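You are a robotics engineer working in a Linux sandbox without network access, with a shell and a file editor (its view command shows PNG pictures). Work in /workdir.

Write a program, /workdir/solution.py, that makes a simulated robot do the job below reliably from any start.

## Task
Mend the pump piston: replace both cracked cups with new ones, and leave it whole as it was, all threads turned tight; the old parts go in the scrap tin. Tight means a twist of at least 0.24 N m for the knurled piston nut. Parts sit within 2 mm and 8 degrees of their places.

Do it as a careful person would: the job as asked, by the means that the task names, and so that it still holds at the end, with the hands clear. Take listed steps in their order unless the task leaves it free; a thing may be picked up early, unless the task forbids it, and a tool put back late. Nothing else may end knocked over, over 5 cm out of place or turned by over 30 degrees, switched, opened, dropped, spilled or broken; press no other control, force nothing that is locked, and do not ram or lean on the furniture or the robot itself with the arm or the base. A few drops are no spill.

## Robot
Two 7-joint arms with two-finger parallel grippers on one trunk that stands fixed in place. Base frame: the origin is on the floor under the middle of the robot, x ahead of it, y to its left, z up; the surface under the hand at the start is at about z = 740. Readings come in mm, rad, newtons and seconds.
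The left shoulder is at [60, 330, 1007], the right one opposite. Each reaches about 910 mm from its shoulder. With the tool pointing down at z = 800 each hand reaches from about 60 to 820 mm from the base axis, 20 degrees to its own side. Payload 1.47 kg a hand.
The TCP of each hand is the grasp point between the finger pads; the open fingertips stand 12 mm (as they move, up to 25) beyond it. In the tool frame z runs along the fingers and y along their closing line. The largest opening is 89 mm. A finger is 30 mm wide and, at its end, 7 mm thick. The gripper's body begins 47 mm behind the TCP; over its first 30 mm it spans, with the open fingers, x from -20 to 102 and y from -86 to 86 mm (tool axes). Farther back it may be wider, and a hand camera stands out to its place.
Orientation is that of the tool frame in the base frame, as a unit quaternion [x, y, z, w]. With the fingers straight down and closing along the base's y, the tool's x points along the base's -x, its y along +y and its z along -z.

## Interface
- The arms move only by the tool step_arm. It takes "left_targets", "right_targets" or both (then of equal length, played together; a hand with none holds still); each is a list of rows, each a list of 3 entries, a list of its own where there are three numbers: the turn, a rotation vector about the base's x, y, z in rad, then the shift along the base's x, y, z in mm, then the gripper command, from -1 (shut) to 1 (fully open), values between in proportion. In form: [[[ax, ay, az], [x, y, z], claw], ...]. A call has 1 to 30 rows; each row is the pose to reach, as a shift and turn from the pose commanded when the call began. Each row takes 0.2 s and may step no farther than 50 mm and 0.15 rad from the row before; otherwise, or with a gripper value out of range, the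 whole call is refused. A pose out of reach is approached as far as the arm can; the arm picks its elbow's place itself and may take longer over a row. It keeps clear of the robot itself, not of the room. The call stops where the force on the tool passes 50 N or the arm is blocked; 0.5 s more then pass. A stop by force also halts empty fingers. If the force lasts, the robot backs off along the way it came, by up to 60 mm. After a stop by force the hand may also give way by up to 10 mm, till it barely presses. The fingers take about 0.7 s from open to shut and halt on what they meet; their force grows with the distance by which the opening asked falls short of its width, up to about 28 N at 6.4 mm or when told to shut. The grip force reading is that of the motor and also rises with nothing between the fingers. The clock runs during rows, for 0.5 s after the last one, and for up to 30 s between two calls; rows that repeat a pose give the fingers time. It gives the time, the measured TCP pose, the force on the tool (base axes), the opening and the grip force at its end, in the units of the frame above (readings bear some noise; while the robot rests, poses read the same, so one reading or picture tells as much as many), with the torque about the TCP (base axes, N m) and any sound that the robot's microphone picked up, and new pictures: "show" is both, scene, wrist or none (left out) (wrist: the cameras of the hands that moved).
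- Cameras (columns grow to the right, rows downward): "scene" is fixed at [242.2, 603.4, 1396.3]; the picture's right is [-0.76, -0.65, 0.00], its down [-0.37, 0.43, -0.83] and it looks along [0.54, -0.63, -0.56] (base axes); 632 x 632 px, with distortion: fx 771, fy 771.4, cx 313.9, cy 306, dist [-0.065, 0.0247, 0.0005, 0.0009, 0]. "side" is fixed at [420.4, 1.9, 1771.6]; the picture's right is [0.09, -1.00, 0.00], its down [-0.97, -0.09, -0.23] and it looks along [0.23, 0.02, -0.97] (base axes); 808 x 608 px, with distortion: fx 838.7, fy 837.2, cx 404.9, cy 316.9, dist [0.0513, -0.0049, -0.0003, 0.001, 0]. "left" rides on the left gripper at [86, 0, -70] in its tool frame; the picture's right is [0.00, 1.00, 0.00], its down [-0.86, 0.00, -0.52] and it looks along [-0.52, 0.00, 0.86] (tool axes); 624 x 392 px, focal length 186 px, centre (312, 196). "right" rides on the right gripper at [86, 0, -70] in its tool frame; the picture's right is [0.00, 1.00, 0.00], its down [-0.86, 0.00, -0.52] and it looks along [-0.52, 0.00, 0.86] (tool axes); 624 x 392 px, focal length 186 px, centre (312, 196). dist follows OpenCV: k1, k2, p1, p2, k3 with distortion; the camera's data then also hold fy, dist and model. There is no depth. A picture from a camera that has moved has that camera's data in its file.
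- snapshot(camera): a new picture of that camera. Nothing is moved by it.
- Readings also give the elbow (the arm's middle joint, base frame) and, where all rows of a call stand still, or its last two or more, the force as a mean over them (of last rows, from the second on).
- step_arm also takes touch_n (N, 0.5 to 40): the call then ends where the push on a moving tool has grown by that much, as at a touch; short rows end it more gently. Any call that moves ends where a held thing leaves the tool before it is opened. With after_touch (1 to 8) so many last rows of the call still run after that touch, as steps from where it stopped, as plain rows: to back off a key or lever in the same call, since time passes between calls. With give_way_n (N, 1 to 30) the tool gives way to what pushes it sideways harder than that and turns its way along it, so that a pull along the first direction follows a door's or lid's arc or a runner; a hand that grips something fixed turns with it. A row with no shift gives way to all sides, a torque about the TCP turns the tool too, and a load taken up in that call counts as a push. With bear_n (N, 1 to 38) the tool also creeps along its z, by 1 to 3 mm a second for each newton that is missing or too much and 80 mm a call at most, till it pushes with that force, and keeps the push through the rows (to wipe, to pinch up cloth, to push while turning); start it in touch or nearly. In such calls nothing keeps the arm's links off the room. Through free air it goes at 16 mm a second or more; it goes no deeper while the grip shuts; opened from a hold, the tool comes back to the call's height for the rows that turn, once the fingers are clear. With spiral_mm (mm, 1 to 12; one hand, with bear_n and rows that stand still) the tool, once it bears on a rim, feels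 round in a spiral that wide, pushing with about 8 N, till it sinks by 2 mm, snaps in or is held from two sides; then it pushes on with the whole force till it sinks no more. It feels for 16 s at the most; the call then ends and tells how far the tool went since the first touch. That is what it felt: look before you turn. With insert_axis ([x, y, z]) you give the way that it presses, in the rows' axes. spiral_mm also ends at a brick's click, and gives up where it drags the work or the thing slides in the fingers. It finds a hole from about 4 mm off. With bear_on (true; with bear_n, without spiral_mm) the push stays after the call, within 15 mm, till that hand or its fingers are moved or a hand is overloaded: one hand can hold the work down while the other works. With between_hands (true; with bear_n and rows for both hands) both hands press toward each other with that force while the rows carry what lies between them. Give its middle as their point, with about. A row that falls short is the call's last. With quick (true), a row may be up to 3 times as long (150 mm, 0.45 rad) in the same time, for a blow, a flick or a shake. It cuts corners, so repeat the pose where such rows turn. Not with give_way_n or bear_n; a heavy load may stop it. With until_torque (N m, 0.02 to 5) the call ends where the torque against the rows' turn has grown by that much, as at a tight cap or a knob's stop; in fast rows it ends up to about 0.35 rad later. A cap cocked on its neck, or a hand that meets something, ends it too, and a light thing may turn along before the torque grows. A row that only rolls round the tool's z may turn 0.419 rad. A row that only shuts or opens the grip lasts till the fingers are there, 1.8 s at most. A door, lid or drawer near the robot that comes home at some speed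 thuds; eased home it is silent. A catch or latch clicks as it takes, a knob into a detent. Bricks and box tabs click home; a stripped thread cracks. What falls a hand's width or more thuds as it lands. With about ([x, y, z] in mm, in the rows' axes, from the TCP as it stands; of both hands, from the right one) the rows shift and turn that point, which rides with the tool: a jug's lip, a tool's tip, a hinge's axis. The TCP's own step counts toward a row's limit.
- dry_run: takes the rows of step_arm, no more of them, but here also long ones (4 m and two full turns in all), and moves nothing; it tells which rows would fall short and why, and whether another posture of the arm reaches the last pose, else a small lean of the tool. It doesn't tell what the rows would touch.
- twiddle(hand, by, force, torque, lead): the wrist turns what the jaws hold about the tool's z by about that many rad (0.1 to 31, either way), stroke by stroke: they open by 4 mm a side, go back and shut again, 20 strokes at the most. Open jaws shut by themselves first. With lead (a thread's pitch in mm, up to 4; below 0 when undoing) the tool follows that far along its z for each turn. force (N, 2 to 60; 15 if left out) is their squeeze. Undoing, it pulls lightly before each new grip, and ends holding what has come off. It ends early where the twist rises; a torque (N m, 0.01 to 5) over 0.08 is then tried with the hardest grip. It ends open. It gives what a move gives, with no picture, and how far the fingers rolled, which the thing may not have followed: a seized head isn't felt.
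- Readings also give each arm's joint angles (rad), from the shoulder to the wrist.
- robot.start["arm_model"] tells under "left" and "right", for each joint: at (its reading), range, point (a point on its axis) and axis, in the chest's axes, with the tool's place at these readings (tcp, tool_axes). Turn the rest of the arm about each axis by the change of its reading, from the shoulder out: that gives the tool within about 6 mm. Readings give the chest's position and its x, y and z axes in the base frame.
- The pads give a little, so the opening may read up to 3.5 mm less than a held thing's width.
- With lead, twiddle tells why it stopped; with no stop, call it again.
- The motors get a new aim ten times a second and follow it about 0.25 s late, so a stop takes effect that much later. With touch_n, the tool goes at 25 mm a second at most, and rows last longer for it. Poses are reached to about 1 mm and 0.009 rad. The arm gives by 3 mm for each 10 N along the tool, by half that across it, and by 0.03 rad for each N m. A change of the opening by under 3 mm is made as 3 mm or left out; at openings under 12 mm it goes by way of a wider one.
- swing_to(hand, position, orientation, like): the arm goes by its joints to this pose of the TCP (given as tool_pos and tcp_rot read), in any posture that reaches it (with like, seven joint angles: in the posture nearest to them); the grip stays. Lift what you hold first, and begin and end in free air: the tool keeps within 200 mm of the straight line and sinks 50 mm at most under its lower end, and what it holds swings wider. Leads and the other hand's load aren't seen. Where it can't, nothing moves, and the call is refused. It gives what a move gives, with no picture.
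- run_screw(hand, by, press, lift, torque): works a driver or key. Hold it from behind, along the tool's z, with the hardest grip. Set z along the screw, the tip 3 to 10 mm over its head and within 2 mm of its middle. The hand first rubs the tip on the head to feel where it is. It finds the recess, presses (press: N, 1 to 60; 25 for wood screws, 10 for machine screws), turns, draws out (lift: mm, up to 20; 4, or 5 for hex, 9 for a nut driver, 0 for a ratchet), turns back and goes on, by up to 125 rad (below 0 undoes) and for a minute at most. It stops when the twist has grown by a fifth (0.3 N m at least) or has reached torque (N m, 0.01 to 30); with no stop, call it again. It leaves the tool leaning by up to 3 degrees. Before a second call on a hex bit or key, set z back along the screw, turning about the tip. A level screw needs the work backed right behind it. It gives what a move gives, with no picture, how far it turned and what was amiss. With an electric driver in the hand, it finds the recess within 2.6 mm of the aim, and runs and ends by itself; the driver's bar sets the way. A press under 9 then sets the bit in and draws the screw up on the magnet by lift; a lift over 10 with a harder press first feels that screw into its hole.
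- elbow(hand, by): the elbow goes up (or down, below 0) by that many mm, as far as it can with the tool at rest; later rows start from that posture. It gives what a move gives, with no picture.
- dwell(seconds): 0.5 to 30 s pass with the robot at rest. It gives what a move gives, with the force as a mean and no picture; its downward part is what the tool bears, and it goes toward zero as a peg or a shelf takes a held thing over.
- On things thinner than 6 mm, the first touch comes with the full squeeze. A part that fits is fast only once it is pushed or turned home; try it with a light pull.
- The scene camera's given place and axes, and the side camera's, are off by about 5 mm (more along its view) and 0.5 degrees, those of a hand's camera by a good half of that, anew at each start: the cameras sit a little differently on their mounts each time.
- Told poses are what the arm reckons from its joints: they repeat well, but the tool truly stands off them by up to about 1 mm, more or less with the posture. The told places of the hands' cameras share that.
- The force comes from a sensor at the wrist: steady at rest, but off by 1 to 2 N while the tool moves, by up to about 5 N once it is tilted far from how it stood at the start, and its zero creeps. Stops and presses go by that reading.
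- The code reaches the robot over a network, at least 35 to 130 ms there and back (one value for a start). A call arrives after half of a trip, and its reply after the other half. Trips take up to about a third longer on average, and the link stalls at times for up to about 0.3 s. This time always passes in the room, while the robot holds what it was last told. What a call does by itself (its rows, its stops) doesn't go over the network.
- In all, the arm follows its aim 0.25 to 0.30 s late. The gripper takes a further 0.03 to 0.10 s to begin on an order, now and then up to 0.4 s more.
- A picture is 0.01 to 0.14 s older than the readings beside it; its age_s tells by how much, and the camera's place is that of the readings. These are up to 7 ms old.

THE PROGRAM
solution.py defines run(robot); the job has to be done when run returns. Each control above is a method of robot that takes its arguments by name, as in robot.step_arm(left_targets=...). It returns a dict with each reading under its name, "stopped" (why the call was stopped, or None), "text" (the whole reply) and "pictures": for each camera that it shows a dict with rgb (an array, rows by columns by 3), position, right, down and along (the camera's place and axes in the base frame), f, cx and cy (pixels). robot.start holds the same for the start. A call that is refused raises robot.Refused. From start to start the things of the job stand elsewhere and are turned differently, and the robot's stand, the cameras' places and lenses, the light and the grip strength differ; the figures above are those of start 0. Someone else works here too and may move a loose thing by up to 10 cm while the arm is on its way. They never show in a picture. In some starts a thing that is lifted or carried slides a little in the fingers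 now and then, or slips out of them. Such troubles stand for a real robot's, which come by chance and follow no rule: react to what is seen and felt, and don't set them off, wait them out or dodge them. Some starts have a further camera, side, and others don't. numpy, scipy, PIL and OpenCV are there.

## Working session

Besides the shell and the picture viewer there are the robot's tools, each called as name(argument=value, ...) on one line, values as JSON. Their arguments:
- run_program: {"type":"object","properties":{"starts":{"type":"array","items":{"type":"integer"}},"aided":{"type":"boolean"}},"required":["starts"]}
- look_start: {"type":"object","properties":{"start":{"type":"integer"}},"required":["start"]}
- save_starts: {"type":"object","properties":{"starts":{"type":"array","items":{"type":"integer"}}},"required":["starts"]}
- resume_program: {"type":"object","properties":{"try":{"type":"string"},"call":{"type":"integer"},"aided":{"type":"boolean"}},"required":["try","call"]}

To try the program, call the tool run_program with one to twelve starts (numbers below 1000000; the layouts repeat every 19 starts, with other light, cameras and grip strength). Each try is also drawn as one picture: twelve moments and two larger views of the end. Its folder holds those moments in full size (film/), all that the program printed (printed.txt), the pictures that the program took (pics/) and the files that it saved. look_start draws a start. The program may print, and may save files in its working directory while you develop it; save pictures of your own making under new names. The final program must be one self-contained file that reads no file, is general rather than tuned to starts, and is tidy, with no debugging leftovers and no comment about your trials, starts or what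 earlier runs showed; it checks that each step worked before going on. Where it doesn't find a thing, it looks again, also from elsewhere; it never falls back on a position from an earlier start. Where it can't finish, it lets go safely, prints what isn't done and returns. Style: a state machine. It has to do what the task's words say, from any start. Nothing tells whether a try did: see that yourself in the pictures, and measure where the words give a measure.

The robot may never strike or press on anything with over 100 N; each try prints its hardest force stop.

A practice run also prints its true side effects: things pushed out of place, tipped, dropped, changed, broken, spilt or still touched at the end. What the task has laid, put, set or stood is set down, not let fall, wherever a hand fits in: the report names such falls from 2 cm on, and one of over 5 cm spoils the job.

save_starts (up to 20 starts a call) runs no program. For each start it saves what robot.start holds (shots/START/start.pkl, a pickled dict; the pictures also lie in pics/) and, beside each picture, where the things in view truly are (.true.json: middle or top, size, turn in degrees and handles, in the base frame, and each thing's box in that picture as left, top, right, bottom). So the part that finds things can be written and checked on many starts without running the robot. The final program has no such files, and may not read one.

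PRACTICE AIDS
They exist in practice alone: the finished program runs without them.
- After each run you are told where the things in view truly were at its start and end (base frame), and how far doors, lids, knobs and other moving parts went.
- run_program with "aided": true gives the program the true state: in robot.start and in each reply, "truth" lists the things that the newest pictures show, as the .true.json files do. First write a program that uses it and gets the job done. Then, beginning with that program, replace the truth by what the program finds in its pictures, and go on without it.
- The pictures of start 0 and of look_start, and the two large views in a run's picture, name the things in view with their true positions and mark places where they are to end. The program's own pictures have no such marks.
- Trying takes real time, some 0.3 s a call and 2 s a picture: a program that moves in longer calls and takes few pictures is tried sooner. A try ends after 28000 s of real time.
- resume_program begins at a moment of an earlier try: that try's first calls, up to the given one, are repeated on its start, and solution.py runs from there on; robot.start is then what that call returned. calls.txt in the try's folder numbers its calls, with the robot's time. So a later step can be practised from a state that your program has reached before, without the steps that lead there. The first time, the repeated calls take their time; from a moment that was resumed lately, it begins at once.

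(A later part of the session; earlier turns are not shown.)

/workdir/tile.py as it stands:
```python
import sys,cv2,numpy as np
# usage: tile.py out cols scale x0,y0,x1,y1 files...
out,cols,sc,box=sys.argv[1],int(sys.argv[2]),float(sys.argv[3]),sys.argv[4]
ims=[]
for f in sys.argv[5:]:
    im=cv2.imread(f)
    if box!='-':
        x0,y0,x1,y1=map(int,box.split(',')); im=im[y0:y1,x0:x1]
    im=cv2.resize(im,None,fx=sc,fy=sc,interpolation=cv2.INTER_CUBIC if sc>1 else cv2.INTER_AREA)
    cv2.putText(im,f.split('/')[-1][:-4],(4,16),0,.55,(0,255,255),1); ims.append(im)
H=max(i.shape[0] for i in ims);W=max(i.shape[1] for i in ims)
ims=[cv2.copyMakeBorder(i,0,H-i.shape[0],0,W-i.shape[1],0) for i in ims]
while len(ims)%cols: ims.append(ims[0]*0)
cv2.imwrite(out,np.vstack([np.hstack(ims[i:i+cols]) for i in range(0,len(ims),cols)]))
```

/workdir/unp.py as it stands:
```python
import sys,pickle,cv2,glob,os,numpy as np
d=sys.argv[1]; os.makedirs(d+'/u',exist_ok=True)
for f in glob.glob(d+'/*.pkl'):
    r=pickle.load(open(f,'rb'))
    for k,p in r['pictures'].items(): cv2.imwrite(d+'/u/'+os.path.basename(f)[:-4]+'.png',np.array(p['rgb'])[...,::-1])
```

```bash
cd /workdir; d=$(ls -d runs/* | tail -1); echo $d; sed 's/, /,/g' $d/printed.txt | cut -c1-200 | awk 'NR<=22 || (NR>=48 && NR<=135)'
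```

```text
runs/006_start2
over    t=2.7 p=[600.1,-9.3,939.7] e=[0.1,0.7,-0.3] er=[-4,1,0] F=[0.2,0.1,0.4] T=[-0.02,0.01,0.0] gap=56.1 gf=0.1 j7=-2.279 el=1214.2 
over    t=4.2 p=[599.4,-9.8,894.0] e=[-0.6,0.2,-0.5] er=[-2,-1,0] F=[-0.2,0.0,0.1] T=[0.01,-0.03,0.01] gap=56.1 gf=0.1 j7=-2.292 el=1208.0 
grip    t=5.5 p=[599.7,-9.4,894.4] e=[-0.3,0.6,-0.1] er=[-1,-4,-2] F=[1.8,1.0,0.0] T=[0.32,-0.11,-0.04] gap=35.7 gf=28.2 j7=-2.29 el=1208.0 
undo    t=6.5 p=[599.7,-9.4,894.4] e=[-0.3,0.6,-0.1] er=[0,-2,-4] F=[-1.0,1.4,0.2] T=[-0.07,0.06,0.04] gap=35.7 gf=27.4 j7=-2.306 el=1208.0 
undo    t=7.3 p=[599.7,-9.4,894.4] e=[-0.3,0.6,-0.1] er=[0,-2,-3] F=[-0.9,1.1,0.4] T=[-0.23,0.14,-0.07] gap=35.7 gf=28.2 j7=-2.325 el=1208.0 
undo    t=8.2 p=[599.7,-9.4,894.4] e=[-0.3,0.6,-0.1] er=[0,0,-5] F=[-1.1,-0.6,0.2] T=[0.27,-0.08,-0.06] gap=35.7 gf=27.9 j7=-2.342 el=1209.1 
undo    t=9.1 p=[599.7,-9.5,894.4] e=[-0.3,0.5,-0.1] er=[0,0,2] F=[0.2,0.9,0.1] T=[-0.22,0.08,-0.02] gap=35.7 gf=28.3 j7=-2.367 el=1209.0 
undo    t=10.0 p=[599.7,-9.5,894.4] e=[-0.3,0.5,-0.1] er=[0,0,-2] F=[-1.4,-0.9,0.9] T=[0.13,-0.06,-0.06] gap=35.7 gf=27.8 j7=-2.382 el=1209.0 
undo    t=10.8 p=[599.6,-9.5,894.4] e=[-0.4,0.5,-0.1] er=[0,0,-3] F=[-1.0,-0.3,1.3] T=[-0.21,0.1,-0.02] gap=35.7 gf=27.8 j7=-2.4 el=1209.0 
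undo    t=11.8 p=[599.6,-9.5,894.4] e=[-0.4,0.5,-0.1] er=[0,0,-5] F=[1.2,1.0,0.1] T=[-0.25,0.08,0.03] gap=35.7 gf=28.2 j7=-2.417 el=1208.9 
undo    t=12.7 p=[599.6,-9.5,894.4] e=[-0.4,0.5,-0.1] er=[0,0,-3] F=[-0.9,-0.1,1.1] T=[-0.19,0.13,-0.04] gap=35.7 gf=27.6 j7=-2.435 el=1210.0 
open    t=13.8 p=[599.6,-9.5,894.4] e=[-0.4,0.5,-0.1] er=[0,-2,-3] F=[0.2,0.2,0.0] T=[-0.03,0.03,0.01] gap=47.7 gf=0.1 j7=-2.436 el=1210.0 
back    t=16.8 p=[600.1,-9.8,894.5] e=[0.1,0.2,0.0] er=[0,-6,-2] F=[0.1,0.1,0.0] T=[-0.01,0.01,0.0] gap=47.7 gf=0.0 j7=1.785 el=1147.9 
grip    t=18.4 p=[600.2,-9.8,894.4] e=[0.2,0.2,-0.1] er=[1,-7,3] F=[2.3,2.0,0.1] T=[0.07,0.29,0.07] gap=35.7 gf=27.2 j7=1.78 el=1148.9 
undo    t=21.5 p=[600.4,-9.7,895.5] e=[0.4,0.3,-0.3] er=[-3,-4,0] F=[3.0,0.7,0.1] T=[-0.02,0.0,-0.03] gap=35.7 gf=27.9 j7=-2.449 el=1208.0 
   TRUE knurled piston nut [600.0,-10.0,878.0] 177.0 0 [870.0,885.0]
open    t=22.7 p=[600.1,-9.8,895.4] e=[0.1,0.2,-0.4] er=[-3,-4,0] F=[0.1,-0.2,0.2] T=[0.03,0.02,0.0] gap=48.0 gf=0.1 j7=-2.449 el=1209.1 
back    t=25.8 p=[599.7,-9.0,895.8] e=[-0.3,1.0,0.0] er=[0,-6,-2] F=[0.0,0.1,0.1] T=[0.0,0.0,0.01] gap=48.0 gf=0.0 j7=1.785 el=1148.1 
grip    t=27.5 p=[600.1,-9.7,895.5] e=[0.1,0.3,-0.3] er=[0,-6,-2] F=[2.3,0.0,0.0] T=[0.05,0.21,0.03] gap=35.7 gf=27.8 j7=1.784 el=1148.1 
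undo    t=30.6 p=[600.3,-9.8,897.0] e=[0.3,0.2,-0.0] er=[1,4,6] F=[0.9,0.1,-0.1] T=[0.0,-0.04,0.04] gap=35.7 gf=28.1 j7=-2.456 el=1207.9 
   TRUE knurled piston nut [600.0,-10.0,879.0] 75.0 0 [871.0,886.0]
open    t=31.8 p=[600.3,-9.8,896.9] e=[0.3,0.2,-0.1] er=[1,4,-5] F=[0.2,0.2,0.3] T=[-0.03,0.02,-0.01] gap=48.0 gf=0.1 j7=-2.447 el=1207.9 
back    t=78.7 p=[600.4,-10.1,903.8] e=[0.4,-0.1,0.5] er=[-2,-1,-2] F=[0.2,-0.2,-0.1] T=[0.02,0.04,0.0] gap=47.7 gf=0.0 j7=1.787 el=1149.2 
grip    t=79.8 p=[600.2,-10.1,903.5] e=[0.2,-0.1,0.2] er=[-2,-1,-2] F=[0.3,0.0,0.1] T=[0.0,0.06,-0.01] gap=36.0 gf=27.7 j7=1.785 el=1149.2 
undo    t=82.8 p=[599.7,-9.8,905.0] e=[-0.3,0.2,0.5] er=[2,-2,2] F=[0.6,0.2,0.3] T=[0.02,0.05,-0.02] gap=36.0 gf=28.3 j7=-2.456 el=1209.9 
   TRUE knurled piston nut [600.0,-10.0,886.0] -178.0 0 [879.0,894.0]
open    t=84.0 p=[599.7,-9.8,905.0] e=[-0.3,0.2,0.5] er=[2,-2,2] F=[0.3,0.1,-0.2] T=[0.0,0.03,0.01] gap=48.0 gf=0.1 j7=-2.454 el=1209.9 
back    t=87.1 p=[600.4,-10.4,905.4] e=[0.4,-0.4,0.9] er=[0,-6,-6] F=[0.3,-0.4,0.4] T=[0.05,0.05,0.0] gap=48.0 gf=0.1 j7=1.789 el=1148.9 
grip    t=88.1 p=[600.2,-9.9,905.1] e=[0.2,0.1,0.6] er=[0,-3,-5] F=[0.3,-0.3,0.0] T=[0.03,0.03,0.01] gap=35.1 gf=27.7 j7=1.787 el=1148.9 
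undo    t=91.2 p=[599.8,-9.7,906.4] e=[-0.2,0.3,0.6] er=[-4,1,4] F=[0.8,-0.2,-1.1] T=[0.04,0.07,0.0] gap=35.1 gf=27.2 j7=-2.457 el=1209.1 
   TRUE knurled piston nut [600.0,-10.0,887.0] 80.0 0 [880.0,895.0]
lift    t=94.4 p=[599.7,-10.1,940.5] e=[-0.3,-0.1,0.5] er=[-2,1,0] F=[0.5,-0.1,-1.3] T=[0.02,0.06,0.0] gap=35.1 gf=27.9 j7=-2.286 el=1214.0 
carry   t=95.9 p=[479.0,-110.1,940.5] e=[-1.0,-0.1,0.0] er=[-2,-1,2] F=[0.3,-0.3,-1.0] T=[0.05,0.06,0.0] gap=35.1 gf=27.7 j7=-2.166 el=1298.1 
down    t=97.5 p=[480.6,-110.3,773.2] e=[0.6,-0.3,0.2] er=[-2,-1,0] F=[0.2,-0.3,-1.1] T=[0.05,0.03,0.0] gap=35.1 gf=27.8 j7=-2.421 el=1258.0 
touch   t=99.3 p=[479.9,-110.0,766.0] e=[-0.1,0.0,7.0] er=[-3,3,0] F=[0.4,-0.3,0.2] T=[0.04,0.03,0.0] gap=35.1 gf=27.7 j7=-2.443 el=1253.8 stopped in row 6 (right hand): the force on the tool changed 
open    t=100.4 p=[479.9,-110.0,765.9] e=[0.0,0.0,-0.1] er=[0,0,0] F=[0.2,-0.1,0.0] T=[0.03,0.04,0.0] gap=49.5 gf=0.1 j7=-2.443 el=1253.8 
up      t=101.5 p=[479.7,-110.1,790.5] e=[-0.2,-0.1,-0.5] er=[1,-2,2] F=[0.1,-0.1,-0.2] T=[0.02,0.01,0.0] gap=49.5 gf=0.0 j7=-2.396 el=1264.1 
   TRUE knurled piston nut [480.0,-110.0,747.0] 70.0 0 [740.0,755.0]
up      t=103.0 p=[479.6,-110.1,939.9] e=[-0.4,-0.1,-0.1] er=[3,-5,0] F=[0.2,-0.3,-0.1] T=[0.05,0.03,0.0] gap=49.5 gf=0.2 j7=-2.164 el=1298.0 
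over    t=104.7 p=[599.7,-9.5,939.7] e=[-0.3,0.5,-0.3] er=[1,-4,0] F=[-0.1,-0.6,-0.2] T=[0.09,-0.02,0.0] gap=45.6 gf=0.0 j7=-2.285 el=1215.1 
down    t=106.2 p=[599.6,-10.2,883.1] e=[-0.4,-0.2,-0.0] er=[1,-4,0] F=[0.2,-0.4,0.0] T=[0.07,0.03,0.0] gap=45.6 gf=0.1 j7=-2.314 el=1204.8 
grip    t=107.2 p=[599.6,-9.9,883.2] e=[-0.4,0.1,0.1] er=[1,-4,0] F=[0.4,-0.4,0.2] T=[0.08,0.06,0.01] gap=29.7 gf=27.3 j7=-2.314 el=1204.8 
lift    t=110.6 p=[600.4,-9.7,939.9] e=[0.4,0.3,-0.1] er=[3,-5,0] F=[0.1,-0.1,-1.1] T=[0.03,0.02,0.0] gap=29.7 gf=27.6 j7=-2.283 el=1215.0 
   TRUE piston follower [600.0,-10.0,914.0] -90.0 0 [903.0,926.0]
carry   t=112.8 p=[479.7,-189.6,939.3] e=[-0.3,0.4,-0.6] er=[1,-4,0] F=[0.1,-0.2,-1.2] T=[0.04,0.02,0.0] gap=29.7 gf=27.9 j7=-2.239 el=1302.1 
down    t=114.4 p=[479.7,-190.7,784.8] e=[-0.3,-0.7,-0.4] er=[1,-4,0] F=[-0.2,-0.1,-1.0] T=[0.03,-0.03,0.01] gap=29.7 gf=27.8 j7=-2.557 el=1275.0 
touch   t=116.3 p=[480.0,-190.0,777.0] e=[0.0,0.0,5.8] er=[3,-5,0] F=[0.4,0.1,0.2] T=[0.05,0.02,0.02] gap=29.7 gf=28.2 j7=-2.574 el=1270.8 stopped in row 6 (right hand): the force on the tool changed 
open    t=117.4 p=[480.0,-190.1,777.0] e=[0.0,-0.1,0.0] er=[0,0,0] F=[0.2,0.0,0.4] T=[0.01,0.04,0.01] gap=44.1 gf=0.1 j7=-2.574 el=1270.8 
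up      t=118.4 p=[479.8,-190.4,801.9] e=[-0.2,-0.4,-0.1] er=[0,0,0] F=[0.1,-0.3,-0.1] T=[0.04,0.0,0.0] gap=44.1 gf=0.1 j7=-2.508 el=1280.9 
   TRUE piston follower [480.0,-190.0,751.0] -90.0 0 [740.0,763.0]
up      t=120.0 p=[479.5,-189.6,939.7] e=[-0.5,0.4,-0.3] er=[-1,2,2] F=[0.4,-0.2,-0.2] T=[0.05,0.06,0.01] gap=44.1 gf=0.1 j7=-2.246 el=1302.1 
over    t=122.1 p=[599.9,-10.0,939.3] e=[-0.1,0.0,-0.7] er=[-1,4,2] F=[0.3,-0.2,-0.1] T=[0.04,0.04,0.0] gap=68.1 gf=0.1 j7=-2.292 el=1212.9 
down    t=123.5 p=[599.8,-10.2,867.1] e=[-0.2,-0.2,-0.2] er=[1,4,2] F=[0.1,-0.1,-0.1] T=[0.01,0.02,0.0] gap=68.1 gf=0.1 j7=-2.334 el=1198.1 
grip    t=125.3 p=[600.0,-9.9,867.5] e=[0.0,0.1,0.2] er=[-1,2,2] F=[0.1,-0.2,0.0] T=[0.03,0.01,0.0] gap=51.6 gf=28.1 j7=-2.334 el=1198.1 
lift    t=129.3 p=[600.4,-10.2,939.7] e=[0.4,-0.2,-0.3] er=[1,2,2] F=[-0.1,-0.3,-0.3] T=[0.05,-0.02,0.02] gap=51.6 gf=28.0 j7=-2.293 el=1212.9 
   TRUE cracked cup [600.0,-10.0,822.0] -90.0 0 [815.0,830.0]
   TRUE cracked cup [600.0,-10.0,922.0] -90.0 0 [914.0,930.0]
carry   t=131.8 p=[679.9,-275.2,939.8] e=[-0.1,-0.2,0.1] er=[0,3,3] F=[-0.1,-0.3,-0.1] T=[0.03,-0.01,0.0] gap=51.6 gf=27.8 j7=-1.782 el=1205.2 
down    t=133.5 p=[680.3,-275.4,777.9] e=[0.3,-0.4,0.6] er=[3,0,6] F=[0.2,-0.1,-0.1] T=[0.01,0.04,0.0] gap=51.6 gf=28.0 j7=-1.866 el=1159.2 
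touch   t=135.5 p=[679.8,-274.9,769.3] e=[-0.2,0.1,6.0] er=[1,1,3] F=[0.0,-0.4,0.1] T=[0.05,0.01,0.01] gap=51.6 gf=27.9 j7=-1.866 el=1155.0 stopped in row 7 (right hand): the force on the tool changed
open    t=136.6 p=[679.8,-274.7,769.2] e=[0.0,0.2,-0.1] er=[0,0,3] F=[0.1,-0.3,-0.2] T=[0.04,0.01,0.01] gap=66.0 gf=0.1 j7=-1.866 el=1155.0 
up      t=137.7 p=[679.6,-274.4,794.6] e=[-0.2,0.5,0.3] er=[1,-1,3] F=[0.2,-0.2,-0.4] T=[0.03,0.04,0.0] gap=66.0 gf=0.1 j7=-1.85 el=1167.0 
   TRUE cracked cup [600.0,-10.0,822.0] -90.0 0 [815.0,830.0]
   TRUE cracked cup [679.0,-275.0,751.0] -150.0 0 [744.0,759.0]
up      t=139.3 p=[679.7,-276.1,940.0] e=[-0.3,-1.1,0.0] er=[1,-1,-6] F=[0.0,-0.1,0.0] T=[0.01,0.02,-0.01] gap=66.0 gf=0.0 j7=-1.766 el=1206.8 
over    t=141.8 p=[600.0,-9.8,939.7] e=[0.0,0.2,-0.3] er=[0,0,0] F=[0.2,-0.4,-0.3] T=[0.05,0.04,0.0] gap=54.0 gf=0.1 j7=-2.286 el=1213.8 
down    t=143.4 p=[600.4,-10.3,855.5] e=[0.4,-0.3,-0.0] er=[0,0,-2] F=[0.1,-0.4,-0.1] T=[0.06,0.0,0.0] gap=54.0 gf=0.1 j7=-2.325 el=1196.2 
grip    t=144.7 p=[600.3,-10.2,855.7] e=[0.3,-0.2,0.2] er=[0,0,-2] F=[0.1,-0.3,0.0] T=[0.04,0.02,0.0] gap=38.7 gf=28.3 j7=-2.325 el=1196.9 
lift    t=145.6 p=[600.1,-10.3,856.6] e=[0.1,-0.3,-0.9] er=[1,2,-2] F=[0.2,-0.4,-1.9] T=[0.07,0.02,0.0] gap=38.7 gf=28.0 j7=-2.325 el=1196.9 
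lift    t=146.5 p=[600.3,-10.0,858.4] e=[0.3,0.0,-1.1] er=[0,0,-2] F=[-0.2,-0.2,-1.9] T=[0.04,-0.04,0.01] gap=38.7 gf=27.9 j7=-2.323 el=1197.9 
lift    t=147.4 p=[600.3,-10.3,861.1] e=[0.3,-0.3,-0.4] er=[2,-1,-2] F=[0.0,-0.5,-2.0] T=[0.08,0.0,0.0] gap=38.7 gf=27.9 j7=-2.321 el=1197.8 
lift    t=148.2 p=[600.1,-10.2,863.8] e=[0.1,-0.2,0.3] er=[2,-1,-2] F=[0.3,-0.5,-2.3] T=[0.09,0.05,0.0] gap=38.7 gf=27.7 j7=-2.32 el=1198.9 
lift    t=149.1 p=[600.3,-10.3,865.1] e=[0.3,-0.3,-0.4] er=[2,-1,-2] F=[0.1,-0.5,-2.3] T=[0.08,0.02,0.0] gap=38.7 gf=28.0 j7=-2.32 el=1198.9 
lift    t=150.0 p=[600.3,-10.2,867.0] e=[0.3,-0.2,-0.5] er=[2,-1,-2] F=[0.0,-0.2,-2.0] T=[0.03,0.0,0.0] gap=38.7 gf=27.8 j7=-2.318 el=1199.7 
lift    t=150.8 p=[600.3,-10.3,869.9] e=[0.3,-0.3,0.4] er=[2,-1,-2] F=[0.2,-0.3,-1.9] T=[0.04,0.02,-0.01] gap=38.7 gf=27.9 j7=-2.316 el=1200.9 
lift    t=151.7 p=[600.2,-10.2,871.3] e=[0.2,-0.2,-0.2] er=[2,-1,-2] F=[0.3,-0.4,-2.0] T=[0.07,0.04,-0.01] gap=38.7 gf=28.2 j7=-2.316 el=1201.0 
lift    t=153.4 p=[600.4,-9.8,889.3] e=[0.4,0.2,-50.7] er=[2,-1,0] F=[-0.9,-0.1,0.1] T=[-0.15,0.19,-0.02] gap=11.7 gf=27.8 j7=-2.304 el=1206.0 stopped in row 5 (right hand): the held thing left the to
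   TRUE piston spacer [600.0,-10.0,830.0] -91.0 0 [819.0,842.0]
over    t=154.8 p=[600.2,-10.7,940.1] e=[0.2,-0.7,0.1] er=[2,-1,0] F=[0.3,-0.2,-0.2] T=[0.04,0.05,0.02] gap=54.3 gf=0.0 j7=-2.279 el=1215.1 
down    t=156.4 p=[599.9,-10.8,855.2] e=[-0.1,-0.8,-0.3] er=[1,2,0] F=[0.0,-0.3,-0.1] T=[0.05,0.0,0.01] gap=54.3 gf=0.0 j7=-2.316 el=1198.1 
grip    t=158.2 p=[599.9,-10.3,855.6] e=[-0.1,-0.3,0.1] er=[2,-1,0] F=[0.2,-0.3,0.1] T=[0.05,0.02,0.01] gap=38.4 gf=27.9 j7=-2.316 el=1198.1 
lift    t=159.2 p=[599.5,-10.3,856.6] e=[-0.5,-0.3,-0.9] er=[2,-1,0] F=[0.5,-0.4,-2.0] T=[0.07,0.02,0.01] gap=38.4 gf=27.3 j7=-2.316 el=1199.1 
lift    t=160.1 p=[599.8,-10.2,858.6] e=[-0.2,-0.2,-0.9] er=[2,-1,0] F=[0.3,-0.1,-2.0] T=[0.01,0.02,0.0] gap=38.4 gf=27.9 j7=-2.314 el=1199.1 
lift    t=161.0 p=[599.7,-10.1,860.9] e=[-0.3,-0.1,-0.6] er=[2,-1,0] F=[0.0,-0.4,-1.9] T=[0.07,0.01,-0.01] gap=38.4 gf=28.4 j7=-2.314 el=1200.1 
lift    t=161.8 p=[600.0,-10.1,863.4] e=[0.0,-0.1,-0.1] er=[2,1,0] F=[0.0,-0.6,-2.2] T=[0.09,0.0,-0.01] gap=38.4 gf=27.5 j7=-2.313 el=1201.1 
lift    t=162.7 p=[599.8,-10.3,864.8] e=[-0.2,-0.3,-0.7] er=[2,1,0] F=[0.3,-0.5,-2.2] T=[0.08,-0.01,0.0] gap=38.4 gf=27.9 j7=-2.311 el=1201.1 
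lift    t=163.6 p=[599.9,-10.2,867.3] e=[-0.1,-0.2,-0.2] er=[2,-1,0] F=[0.7,-0.5,-2.3] T=[0.08,0.07,0.0] gap=38.4 gf=27.9 j7=-2.309 el=1201.9 
lift    t=164.5 p=[599.7,-10.2,868.7] e=[-0.3,-0.2,-0.8] er=[2,1,0] F=[0.2,-0.4,-2.2] T=[0.05,0.04,0.01] gap=38.4 gf=27.7 j7=-2.309 el=1201.9 
lift    t=165.3 p=[599.8,-10.0,871.2] e=[-0.2,0.0,-0.3] er=[2,-1,0] F=[0.0,-0.1,-2.1] T=[0.03,-0.01,0.01] gap=38.4 gf=28.2 j7=-2.307 el=1203.0 
lift    t=169.0 p=[599.7,-10.3,939.7] e=[-0.3,-0.3,-0.3] er=[3,-3,0] F=[-0.1,-0.7,-2.2] T=[0.11,-0.01,0.0] gap=38.4 gf=27.8 j7=-2.285 el=1214.9 
   TRUE piston spacer [599.0,-10.0,915.0] -92.0 0 [903.0,926.0]
carry   t=171.7 p=[479.8,-270.4,939.3] e=[-0.2,-0.4,-0.4] er=[2,1,0] F=[0.0,-0.3,-2.0] T=[0.07,0.0,0.01] gap=38.4 gf=28.4 j7=-2.353 el=1301.8 
down    t=173.2 p=[479.9,-270.1,784.2] e=[-0.1,-0.1,-0.3] er=[3,-3,0] F=[-0.4,-0.2,-2.2] T=[0.05,-0.04,-0.01] gap=38.4 gf=27.7 j7=-2.724 el=1280.1 
touch   t=175.1 p=[479.9,-269.6,776.7] e=[-0.1,0.4,6.2] er=[2,-1,0] F=[0.3,-0.2,-1.7] T=[0.05,0.04,0.0] gap=38.4 gf=27.5 j7=-2.745 el=1277.0 stopped in row 6 (right hand): the force on the tool change
open    t=176.2 p=[479.9,-269.7,776.6] e=[0.0,-0.1,-0.1] er=[0,0,0] F=[0.2,-0.3,0.0] T=[0.04,0.02,0.0] gap=51.9 gf=0.0 j7=-2.745 el=1277.0 
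up      t=177.2 p=[479.5,-270.6,801.3] e=[-0.4,-1.0,-0.4] er=[0,0,0] F=[0.0,0.0,-0.1] T=[0.0,-0.01,0.0] gap=51.9 gf=0.1 j7=-2.665 el=1287.0 
   TRUE piston spacer [479.0,-270.0,751.0] -92.0 0 [740.0,763.0]
up      t=179.2 p=[479.6,-270.4,939.5] e=[-0.4,-0.4,-0.5] er=[-4,-1,0] F=[0.0,-0.1,0.2] T=[0.03,0.0,0.01] gap=51.9 gf=0.1 j7=-2.36 el=1301.9 
over    t=181.7 p=[600.3,-10.1,939.1] e=[0.3,-0.1,-0.9] er=[-6,2,0] F=[0.3,-0.7,0.2] T=[0.12,0.04,0.0] gap=68.1 gf=0.1 j7=-2.288 el=1213.0 
down    t=183.3 p=[599.9,-10.9,839.9] e=[-0.1,-0.9,-0.4] er=[-6,2,0] F=[0.0,-0.2,0.1] T=[0.03,0.01,0.01] gap=68.1 gf=0.1 j7=-2.33 el=1191.9 
grip    t=184.9 p=[600.0,-10.1,840.6] e=[0.0,-0.1,0.3] er=[-4,-1,2] F=[-0.4,-0.2,2.2] T=[0.01,0.01,-0.01] gap=51.3 gf=27.8 j7=-2.328 el=1192.0 
lift    t=189.9 p=[600.5,-10.7,940.2] e=[0.5,-0.7,0.2] er=[-3,-3,2] F=[0.1,-0.2,0.0] T=[0.03,0.0,-0.01] gap=51.3 gf=28.3 j7=-2.288 el=1214.1 
   TRUE cracked cup [600.0,-11.0,922.0] -88.0 1 [914.0,930.0]
   TRUE cracked cup [679.0,-275.0,751.0] -150.0 0 [744.0,759.0]
carry   t=192.4 p=[680.3,-205.7,939.5] e=[0.3,-0.7,-0.7] er=[1,-1,3] F=[0.2,-0.4,-0.3] T=[0.03,0.01,0.01] gap=51.3 gf=27.9 j7=-1.648 el=1200.8 
down    t=194.2 p=[680.2,-206.0,777.2] e=[0.2,-1.0,-0.1] er=[0,0,3] F=[0.2,-0.3,0.0] T=[0.06,0.03,0.01] gap=51.3 gf=28.5 j7=-1.737 el=1152.0 
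touch   t=196.1 p=[679.9,-205.4,769.8] e=[-0.1,-0.4,6.5] er=[0,0,3] F=[0.2,-0.6,0.6] T=[0.06,0.04,0.01] gap=51.3 gf=28.1 j7=-1.738 el=1149.0 stopped in row 6 (right hand): the force on the tool change
open    t=197.2 p=[679.9,-205.4,769.8] e=[0.0,0.0,0.0] er=[0,0,0] F=[0.3,-0.3,0.2] T=[0.05,0.05,0.0] gap=66.0 gf=0.1 j7=-1.738 el=1149.0 
up      t=198.2 p=[680.1,-205.9,794.5] e=[0.2,-0.5,-0.3] er=[0,0,0] F=[0.3,-0.4,0.1] T=[0.06,0.04,-0.01] gap=66.0 gf=0.2 j7=-1.723 el=1160.1 
   TRUE cracked cup [679.0,-205.0,751.0] -148.0 0 [744.0,759.0]
```

```bash
cd /workdir; d=$(ls -d runs/* | tail -1); sed 's/, /,/g; s/ er=\[[^]]*\]//; s/ j7=.* el=[0-9.]*//; s/stopped in row [0-9]* (right hand)://' $d/printed.txt | cut -c1-190 | awk 'NR>=136' | grep -v '^over\|^down' | head -135
```

```text
   TRUE cracked cup [679.0,-275.0,751.0] -150.0 0 [744.0,759.0]
up      t=200.1 p=[680.1,-205.4,940.7] e=[0.1,-0.4,0.7] F=[0.0,-0.1,0.0] T=[0.01,0.0,-0.01] gap=66.0 gf=0.0 
grip    t=207.4 p=[477.3,23.1,764.9] e=[0.3,0.1,0.6] F=[0.0,-0.2,2.9] T=[-0.04,0.04,-0.01] gap=45.6 gf=27.3 
lift    t=209.3 p=[477.1,22.6,940.4] e=[0.1,-0.4,0.4] F=[0.1,-0.2,-0.2] T=[0.02,0.0,0.01] gap=45.6 gf=26.0 
       ['heard: thud']
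grip    t=215.5 p=[477.0,22.3,765.0] e=[0.0,0.3,0.7] F=[-0.3,-0.6,2.9] T=[0.01,-0.03,0.0] gap=45.9 gf=26.7 
lift    t=217.3 p=[476.7,21.5,939.8] e=[-0.3,-0.5,-0.2] F=[0.0,-0.2,-0.1] T=[0.04,0.01,0.0] gap=45.9 gf=27.0 
       ['heard: thud']
grip    t=227.5 p=[480.4,23.5,770.4] e=[2.4,2.5,6.1] F=[0.3,1.4,10.4] T=[0.02,0.03,-0.02] gap=19.2 gf=23.2 
lift    t=229.4 p=[477.9,20.2,940.2] e=[-0.1,-0.8,0.2] F=[-0.2,-0.3,0.1] T=[0.05,-0.03,0.01] gap=0.0 gf=20.6 
   TRUE new cup [483.0,39.0,747.0] 74.0 180 [740.0,755.0]
   TRUE new cup [599.0,219.0,747.0] -17.0 0 [740.0,755.0]
insert  t=233.7 p=[601.8,-10.2,907.8] e=[0.3,-0.2,71.5] F=[-0.1,-0.6,0.6] T=[0.05,0.03,0.01] gap=0.0 gf=21.2  the force on the tool changed by as much as was asked; the commanded pose now li
   TRUE new cup [483.0,39.0,747.0] 74.0 180 [740.0,755.0]
   TRUE new cup [599.0,219.0,747.0] -17.0 0 [740.0,755.0]
spiral  t=251.1 p=[602.4,-5.7,907.7] e=[0.6,4.5,-0.1] F=[-3.7,-0.4,7.3] T=[-0.03,0.13,-0.01] gap=0.0 gf=20.7 
       ['the right tool went since the first touch: [0.8,4.5,0.0]']
insert  t=252.2 p=[603.3,-5.9,907.7] e=[0.9,-0.2,71.4] F=[0.0,0.2,0.8] T=[-0.01,0.08,0.0] gap=0.0 gf=20.9  the force on the tool changed by as much as was asked; the commanded pose now lies 
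   TRUE new cup [483.0,39.0,747.0] 74.0 180 [740.0,755.0]
   TRUE new cup [599.0,219.0,747.0] -17.0 0 [740.0,755.0]
spiral  t=262.5 p=[604.7,2.2,899.8] e=[1.4,8.1,-7.9] F=[0.4,0.4,0.7] T=[0.04,0.01,-0.01] gap=0.0 gf=20.5  it sank and bears again,or is held from two sides; the commanded pose is now the mea
       ['the right tool went since the first touch: [1.5,8.6,-7.9]']
insert  t=263.7 p=[604.6,2.3,899.8] e=[-0.1,0.1,63.5] F=[0.4,0.1,0.5] T=[0.02,0.0,0.0] gap=0.0 gf=21.0  the force on the tool changed by as much as was asked; the commanded pose now lies on 
   TRUE new cup [483.0,39.0,747.0] 74.0 180 [740.0,755.0]
   TRUE new cup [599.0,219.0,747.0] -17.0 0 [740.0,755.0]
spiral  t=274.8 p=[608.1,13.2,861.3] e=[3.5,10.9,-38.5] F=[0.4,0.4,0.7] T=[0.0,0.02,0.0] gap=0.0 gf=20.5  it sank and bears again,or is held from two sides; the commanded pose is now the mea
       ['the right tool went since the first touch: [3.6,11.0,-38.6]']
open    t=276.2 p=[615.2,34.1,866.4] e=[7.1,20.9,5.1] F=[-0.3,0.1,0.8] T=[0.26,-0.01,-0.03] gap=51.3 gf=0.2  the force on the tool passed its limit at 55 N (the readings are from after the s
up      t=277.7 p=[599.1,-10.5,940.8] e=[-0.9,-0.5,0.8] F=[0.3,0.0,0.3] T=[0.0,0.04,0.0] gap=66.3 gf=0.0 
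   TRUE new cup [483.0,39.0,747.0] 74.0 180 [740.0,755.0]
   TRUE new cup [599.0,219.0,747.0] -17.0 0 [740.0,755.0]
grip    t=284.6 p=[478.3,-270.8,777.7] e=[-0.7,-0.8,0.7] F=[0.3,-0.2,0.3] T=[0.01,0.05,0.0] gap=0.0 gf=23.0 
lift    t=286.6 p=[478.1,-271.4,940.9] e=[-0.9,-1.4,0.9] F=[-0.2,-0.2,-0.2] T=[0.02,-0.04,-0.01] gap=0.0 gf=23.1 
grip    t=292.7 p=[382.4,-243.5,778.0] e=[-0.6,-0.5,1.0] F=[0.2,-0.2,0.0] T=[0.02,0.0,0.02] gap=38.7 gf=28.1 
lift    t=294.5 p=[381.5,-244.2,940.5] e=[-1.5,-1.2,0.5] F=[0.5,-0.3,-1.8] T=[0.05,0.06,0.0] gap=38.7 gf=27.7 
   TRUE piston spacer [599.0,-10.0,913.0] -89.0 0 [901.0,924.0]
insert  t=302.6 p=[599.6,-9.4,853.5] e=[-0.4,-0.9,0.5] F=[0.0,-0.3,-1.7] T=[0.05,-0.01,0.0] gap=38.7 gf=27.7 
   TRUE piston spacer [600.0,-10.0,827.0] -89.0 0 [815.0,838.0]
open    t=303.8 p=[599.7,-9.3,853.7] e=[-0.3,-0.8,0.7] F=[0.1,-0.1,-0.2] T=[0.0,0.01,-0.01] gap=52.5 gf=0.0 
up      t=305.2 p=[599.7,-11.0,940.8] e=[-0.3,-1.0,0.8] F=[0.1,0.0,-0.2] T=[-0.01,0.02,0.0] gap=52.5 gf=0.1 
   TRUE piston spacer [600.0,-10.0,826.0] -89.0 0 [815.0,838.0]
grip    t=312.5 p=[678.6,-205.6,769.9] e=[-0.4,-0.6,1.6] F=[-0.4,-0.1,2.4] T=[-0.04,0.05,-0.02] gap=13.5 gf=28.0 
lift    t=314.5 p=[678.4,-206.2,940.4] e=[-0.6,-1.2,0.4] F=[-0.1,-0.1,0.0] T=[0.01,-0.02,-0.01] gap=13.5 gf=28.1 
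       ['heard: thud']
grip    t=320.5 p=[677.9,-206.2,774.6] e=[0.9,-0.2,6.3] F=[-2.8,-0.9,10.0] T=[0.23,-0.18,0.04] gap=8.4 gf=28.2 
lift    t=322.2 p=[676.3,-207.2,940.4] e=[-0.7,-1.2,0.4] F=[0.5,-0.3,-0.5] T=[0.03,0.07,-0.01] gap=7.2 gf=27.8 
       ['heard: thud']
grip    t=328.9 p=[687.3,-195.9,780.4] e=[3.3,-2.9,12.1] F=[-0.1,0.2,1.3] T=[0.02,0.03,0.0] gap=0.0 gf=22.7  the held thing left the tool; the commanded pose is now the measured one
lift    t=331.3 p=[684.5,-193.3,938.6] e=[0.5,-0.3,-1.4] F=[0.2,-0.2,0.1] T=[0.02,0.03,-0.01] gap=0.0 gf=23.0 
   TRUE cracked cup [664.0,-195.0,751.0] 127.0 0 [744.0,759.0]
   TRUE cracked cup [677.0,-286.0,751.0] -150.0 0 [744.0,759.0]
insert  t=336.7 p=[603.1,-10.4,907.9] e=[0.1,-0.4,44.6] F=[0.3,-0.3,0.6] T=[0.02,0.03,-0.01] gap=0.0 gf=23.1  the force on the tool changed by as much as was asked; the commanded pose now li
   TRUE cracked cup [664.0,-195.0,751.0] 127.0 0 [744.0,759.0]
   TRUE cracked cup [677.0,-286.0,751.0] -150.0 0 [744.0,759.0]
spiral  t=354.1 p=[602.9,-11.3,907.8] e=[-0.2,-0.9,-0.1] F=[1.0,2.0,7.8] T=[0.06,0.08,-0.01] gap=0.0 gf=22.8 
       ['the right tool went since the first touch: [-0.2,-1.2,0.0]']
insert  t=355.3 p=[602.8,-11.4,907.9] e=[-0.1,-0.1,44.6] F=[0.3,-0.3,0.7] T=[0.03,0.04,0.01] gap=0.0 gf=22.4  the force on the tool changed by as much as was asked; the commanded pose now li
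   TRUE cracked cup [664.0,-195.0,751.0] 127.0 0 [744.0,759.0]
   TRUE cracked cup [677.0,-286.0,751.0] -150.0 0 [744.0,759.0]
spiral  t=372.7 p=[603.7,-7.2,907.9] e=[0.9,4.2,0.0] F=[-1.6,-2.3,8.1] T=[-0.02,0.12,-0.01] gap=0.0 gf=23.0 
       ['the right tool went since the first touch: [0.7,4.7,0.0]']
insert  t=373.9 p=[603.7,-7.3,907.9] e=[0.0,-0.1,44.6] F=[0.1,-0.2,0.7] T=[0.03,0.0,0.0] gap=0.0 gf=22.4  the force on the tool changed by as much as was asked; the commanded pose now lies o
   TRUE cracked cup [664.0,-195.0,751.0] 127.0 0 [744.0,759.0]
   TRUE cracked cup [677.0,-286.0,751.0] -150.0 0 [744.0,759.0]
spiral  t=383.5 p=[604.3,1.9,900.0] e=[0.6,9.2,-7.9] F=[0.3,-0.5,1.1] T=[0.02,0.04,0.0] gap=0.0 gf=22.6  it sank and bears again,or is held from two sides; the commanded pose is now the meas
       ['the right tool went since the first touch: [0.4,8.6,-7.8]']
open    t=385.0 p=[604.4,1.4,900.3] e=[0.1,-0.5,0.3] F=[0.3,-0.5,0.1] T=[0.06,0.04,-0.01] gap=66.3 gf=0.0 
up      t=386.3 p=[600.4,-10.0,940.0] e=[0.4,0.0,0.0] F=[0.2,-0.3,0.1] T=[0.04,0.03,0.0] gap=66.3 gf=0.1 
   TRUE cracked cup [664.0,-195.0,751.0] 127.0 0 [744.0,759.0]
   TRUE cracked cup [677.0,-286.0,751.0] -150.0 0 [744.0,759.0]
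grip    t=392.3 p=[479.7,-190.6,777.7] e=[-0.3,-0.6,0.1] F=[0.2,-0.2,0.4] T=[0.01,0.05,0.01] gap=29.7 gf=27.8 
lift    t=394.9 p=[480.3,-189.8,939.3] e=[0.3,0.2,-0.7] F=[0.2,-0.5,-1.3] T=[0.06,0.03,0.0] gap=29.7 gf=27.5 
   TRUE piston follower [600.0,-10.0,913.0] -90.0 0 [902.0,925.0]
insert  t=402.3 p=[599.7,-9.9,879.6] e=[-0.3,0.1,-1.0] F=[0.5,-0.3,-1.1] T=[0.04,0.06,0.0] gap=29.7 gf=28.1 
   TRUE piston follower [600.0,-10.0,854.0] -90.0 0 [842.0,865.0]
open    t=403.5 p=[599.7,-9.5,880.5] e=[-0.3,0.5,-0.1] F=[0.5,-0.2,0.0] T=[0.03,0.06,0.01] gap=44.1 gf=0.2 
up      t=404.8 p=[599.9,-9.9,940.0] e=[-0.1,0.1,0.0] F=[0.3,-0.3,-0.1] T=[0.05,0.06,0.01] gap=44.1 gf=0.1 
   TRUE piston follower [600.0,-10.0,849.0] -91.0 0 [838.0,861.0]
grip    t=410.7 p=[479.8,-110.0,765.3] e=[-0.2,0.0,-0.4] F=[0.5,-0.1,0.2] T=[-0.01,0.06,0.0] gap=35.1 gf=27.5 
lift    t=412.7 p=[479.6,-110.1,940.2] e=[-0.4,-0.1,0.2] F=[0.3,-0.5,-0.4] T=[0.07,0.04,0.0] gap=35.1 gf=28.0 
   TRUE knurled piston nut [599.0,-10.0,921.0] 71.0 0 [914.0,929.0]
touch   t=418.3 p=[600.1,-9.8,905.1] e=[0.1,0.2,5.4] F=[1.4,0.3,-0.6] T=[0.02,0.05,0.0] gap=35.1 gf=27.5  the force on the tool changed by as much as was asked; the commanded pose now lies o
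   TRUE knurled piston nut [600.0,-10.0,887.0] 71.0 0 [879.0,894.0]
spiral  t=435.7 p=[600.1,-9.9,904.2] e=[0.0,-0.1,-0.9] F=[1.3,7.3,0.3] T=[0.1,-0.04,0.04] gap=35.1 gf=28.6 
       ['the right tool went since the first touch: [0.0,0.0,-0.7]']
   TRUE knurled piston nut [600.0,-10.0,887.0] 70.0 0 [879.0,894.0]
twid    t=455.6 p=[600.4,-9.6,902.6] e=[0.3,0.3,-1.6] F=[0.4,-0.1,-0.1] T=[0.0,0.04,-0.01] gap=53.7 gf=0.1 
       ['fingers rolled: 6.283','strokes: 3']
   TRUE knurled piston nut [600.0,-10.0,885.0] 70.0 0 [878.0,893.0]
twid    t=484.9 p=[600.1,-9.6,901.3] e=[-0.3,0.0,-1.3] F=[0.3,-0.2,0.2] T=[0.02,0.03,0.0] gap=53.7 gf=0.0 
       ['fingers rolled: 6.283','strokes: 4']
   TRUE knurled piston nut [600.0,-10.0,883.0] 70.0 0 [876.0,891.0]
twid    t=514.4 p=[601.1,-10.3,900.7] e=[1.0,-0.7,-0.6] F=[0.3,0.0,0.2] T=[0.0,0.04,-0.01] gap=53.7 gf=0.0 
       ['fingers rolled: 6.283','strokes: 4']
   TRUE knurled piston nut [600.0,-10.0,882.0] 70.0 0 [874.0,889.0]
twid    t=543.7 p=[600.9,-9.9,899.1] e=[-0.2,0.4,-1.6] F=[0.5,-0.4,0.4] T=[0.05,0.07,0.01] gap=53.7 gf=0.1 
       ['fingers rolled: 6.283','strokes: 4']
   TRUE knurled piston nut [600.0,-10.0,880.0] 70.0 0 [872.0,887.0]
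twid    t=572.8 p=[600.5,-10.5,897.6] e=[-0.4,-0.6,-1.5] F=[0.4,-0.1,-0.1] T=[0.02,0.06,0.0] gap=53.7 gf=0.1 
       ['fingers rolled: 6.283','strokes: 4']
   TRUE knurled piston nut [600.0,-10.0,878.0] 69.0 0 [871.0,886.0]
twid    t=603.1 p=[600.1,-10.2,896.9] e=[-0.4,0.3,-0.7] F=[0.5,-0.3,0.3] T=[0.03,0.07,0.0] gap=53.7 gf=0.0 
       ['fingers rolled: 6.283','strokes: 4']
   TRUE knurled piston nut [600.0,-10.0,876.0] 71.0 0 [869.0,884.0]
twid    t=615.4 p=[600.1,-10.0,897.0] e=[0.0,0.2,0.1] F=[0.2,-0.4,0.1] T=[0.05,0.04,0.0] gap=52.8 gf=0.1 the twist at the wrist rose to the torque asked for
       ['fingers rolled: 0.017','strokes: 2']
   TRUE knurled piston nut [600.0,-10.0,876.0] 69.0 0 [869.0,884.0]
grip    t=617.0 p=[600.1,-10.0,897.0] e=[0.0,0.0,0.0] F=[0.1,-0.3,0.1] T=[0.05,0.02,-0.01] gap=35.7 gf=28.5 
tight   t=617.9 p=[600.1,-10.0,897.0] e=[0.0,0.0,0.0] F=[0.3,-0.5,0.0] T=[0.06,0.02,0.22] gap=35.7 gf=27.0 
tight   t=618.7 p=[600.1,-10.0,897.0] e=[0.0,0.0,0.0] F=[0.5,-0.8,0.1] T=[0.04,0.02,0.54] gap=35.7 gf=28.0 
tight   t=619.6 p=[599.9,-9.9,897.0] e=[-0.2,0.1,0.0] F=[0.5,-0.3,0.0] T=[0.02,0.04,0.44] gap=35.7 gf=28.0 
tight   t=620.5 p=[599.9,-9.8,897.0] e=[-0.2,0.2,0.0] F=[0.6,-0.2,0.0] T=[0.01,0.07,0.43] gap=35.7 gf=28.0 
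tight   t=621.3 p=[599.8,-9.8,897.0] e=[-0.3,0.2,0.0] F=[0.6,-0.3,0.0] T=[0.04,0.08,0.41] gap=35.7 gf=28.3 
tight   t=622.2 p=[600.1,-9.9,897.0] e=[0.0,0.1,0.0] F=[-0.4,0.0,0.1] T=[0.01,0.11,0.39] gap=36.0 gf=28.2 
tight   t=623.1 p=[600.0,-9.9,896.9] e=[-0.1,0.1,-0.1] F=[0.7,0.4,0.1] T=[-0.09,0.14,0.38] gap=36.0 gf=28.2 
tight   t=624.0 p=[599.9,-9.9,896.9] e=[-0.2,0.1,-0.1] F=[0.4,-0.1,0.0] T=[0.01,0.05,0.4] gap=36.0 gf=28.0 
open    t=625.2 p=[600.3,-10.4,896.9] e=[0.2,-0.4,-0.1] F=[0.4,-0.5,-0.1] T=[0.08,0.07,0.0] gap=88.5 gf=0.1 
up      t=626.3 p=[600.0,-10.4,940.0] e=[0.0,-0.4,0.0] F=[0.6,-0.3,0.0] T=[0.04,0.09,0.0] gap=88.5 gf=0.1 
   TRUE knurled piston nut [600.0,-10.0,876.0] 69.0 0 [869.0,884.0]
```

```bash
cd /workdir; d=runs/006_start2; python3 unp.py $d; ls $d/pics/*right.png | wc -l; grep -n snapshot $d/calls.txt | awk '{printf "%s:%s ", $1,$2}'; ls $d/pics/*right.png | sed 's/.*\///' | tr '\n' ' '; python3 tile.py /tmp/t.png 5 2.4 232,130,392,290 $(ls $d/pics/*right.png | sed -n 26,45p)
```

```text
77
16:16:21.6 21:21:30.7 26:26:39.6 31:31:48.3 36:36:56.7 41:41:65.7 46:46:74.4 51:51:82.9 56:56:91.3 63:63:101.6 66:66:104.9 69:69:107.3 71:71:110.8 77:77:118.5 80:80:122.2 83:83:125.4 85:85:129.4 91:91:137.8 94:94:141.9 97:97:144.8 107:107:153.5 109:109:154.9 112:112:158.3 122:122:169.3 128:128:177.5 131:131:181.8 134:134:185.0 136:136:190.0 142:142:198.3 144:144:200.2 147:147:204.6 150:150:207.5 152:152:209.5 155:155:212.6 158:158:215.6 160:160:217.4 163:163:220.8 166:166:227.6 169:169:231.2 172:172:233.8 175:175:252.3 178:178:263.8 182:182:277.8 183:183:277.9 186:186:282.3 189:189:284.8 191:191:286.7 194:194:289.8 197:197:292.8 200:200:297.2 203:203:302.7 206:206:305.3 207:207:305.4 210:210:309.2 213:213:312.6 215:215:314.6 218:218:317.9 221:221:320.6 223:223:322.4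 226:226:325.2 229:229:329.0 232:232:334.3 235:235:336.8 238:238:355.4 241:241:374.0 245:245:386.4 246:246:386.6 249:249:390.2 252:252:392.4 255:255:398.0 258:258:402.4 261:261:404.9 262:262:405.0 265:265:408.4 268:268:410.8 271:271:414.6 274:274:418.4 276:276:435.8 278:278:455.7 280:280:485.0 282:282:514.5 284:284:543.9 286:286:573.0 288:288:603.2 290:290:615.5 302:302:626.4 000_right.png 019_right.png 026_right.png 032_right.png 038_right.png 045_right.png 051_right.png 057_right.png 064_right.png 070_right.png 079_right.png 082_right.png 086_right.png 088_right.png 095_right.png 099_right.png 102_right.png 105_right.png 112_right.png 115_right.png 119_right.png 130_right.png 132_right.png 135_right.png 146_right.png 153_right.png 157_right.png 160_right.png 162_right.png 169_right.png 174_right.png 177_right.png 182_right.png 185_right.png 190_right.png 193_right.png 197_right.png 200_right.png 204_right.png 207_right.png 212_right.png 216_right.png 219_right.png 224_right.png 227_right.png 230_right.png 234_right.png 237_right.png 241_right.png 244_right.png 249_right.png 252_right.png 257_right.png 260_right.png 263_right.png 266_right.png 270_right.png 274_right.png 278_right.png 282_right.png 285_right.png 288_right.png 291_right.png 294_right.png 298_right.png 301_right.png 304_right.png 307_right.png 310_right.png 312_right.png 315_right.png 318_right.png 321_right.png 324_right.png 327_right.png 329_right.png 341_right.png 
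```

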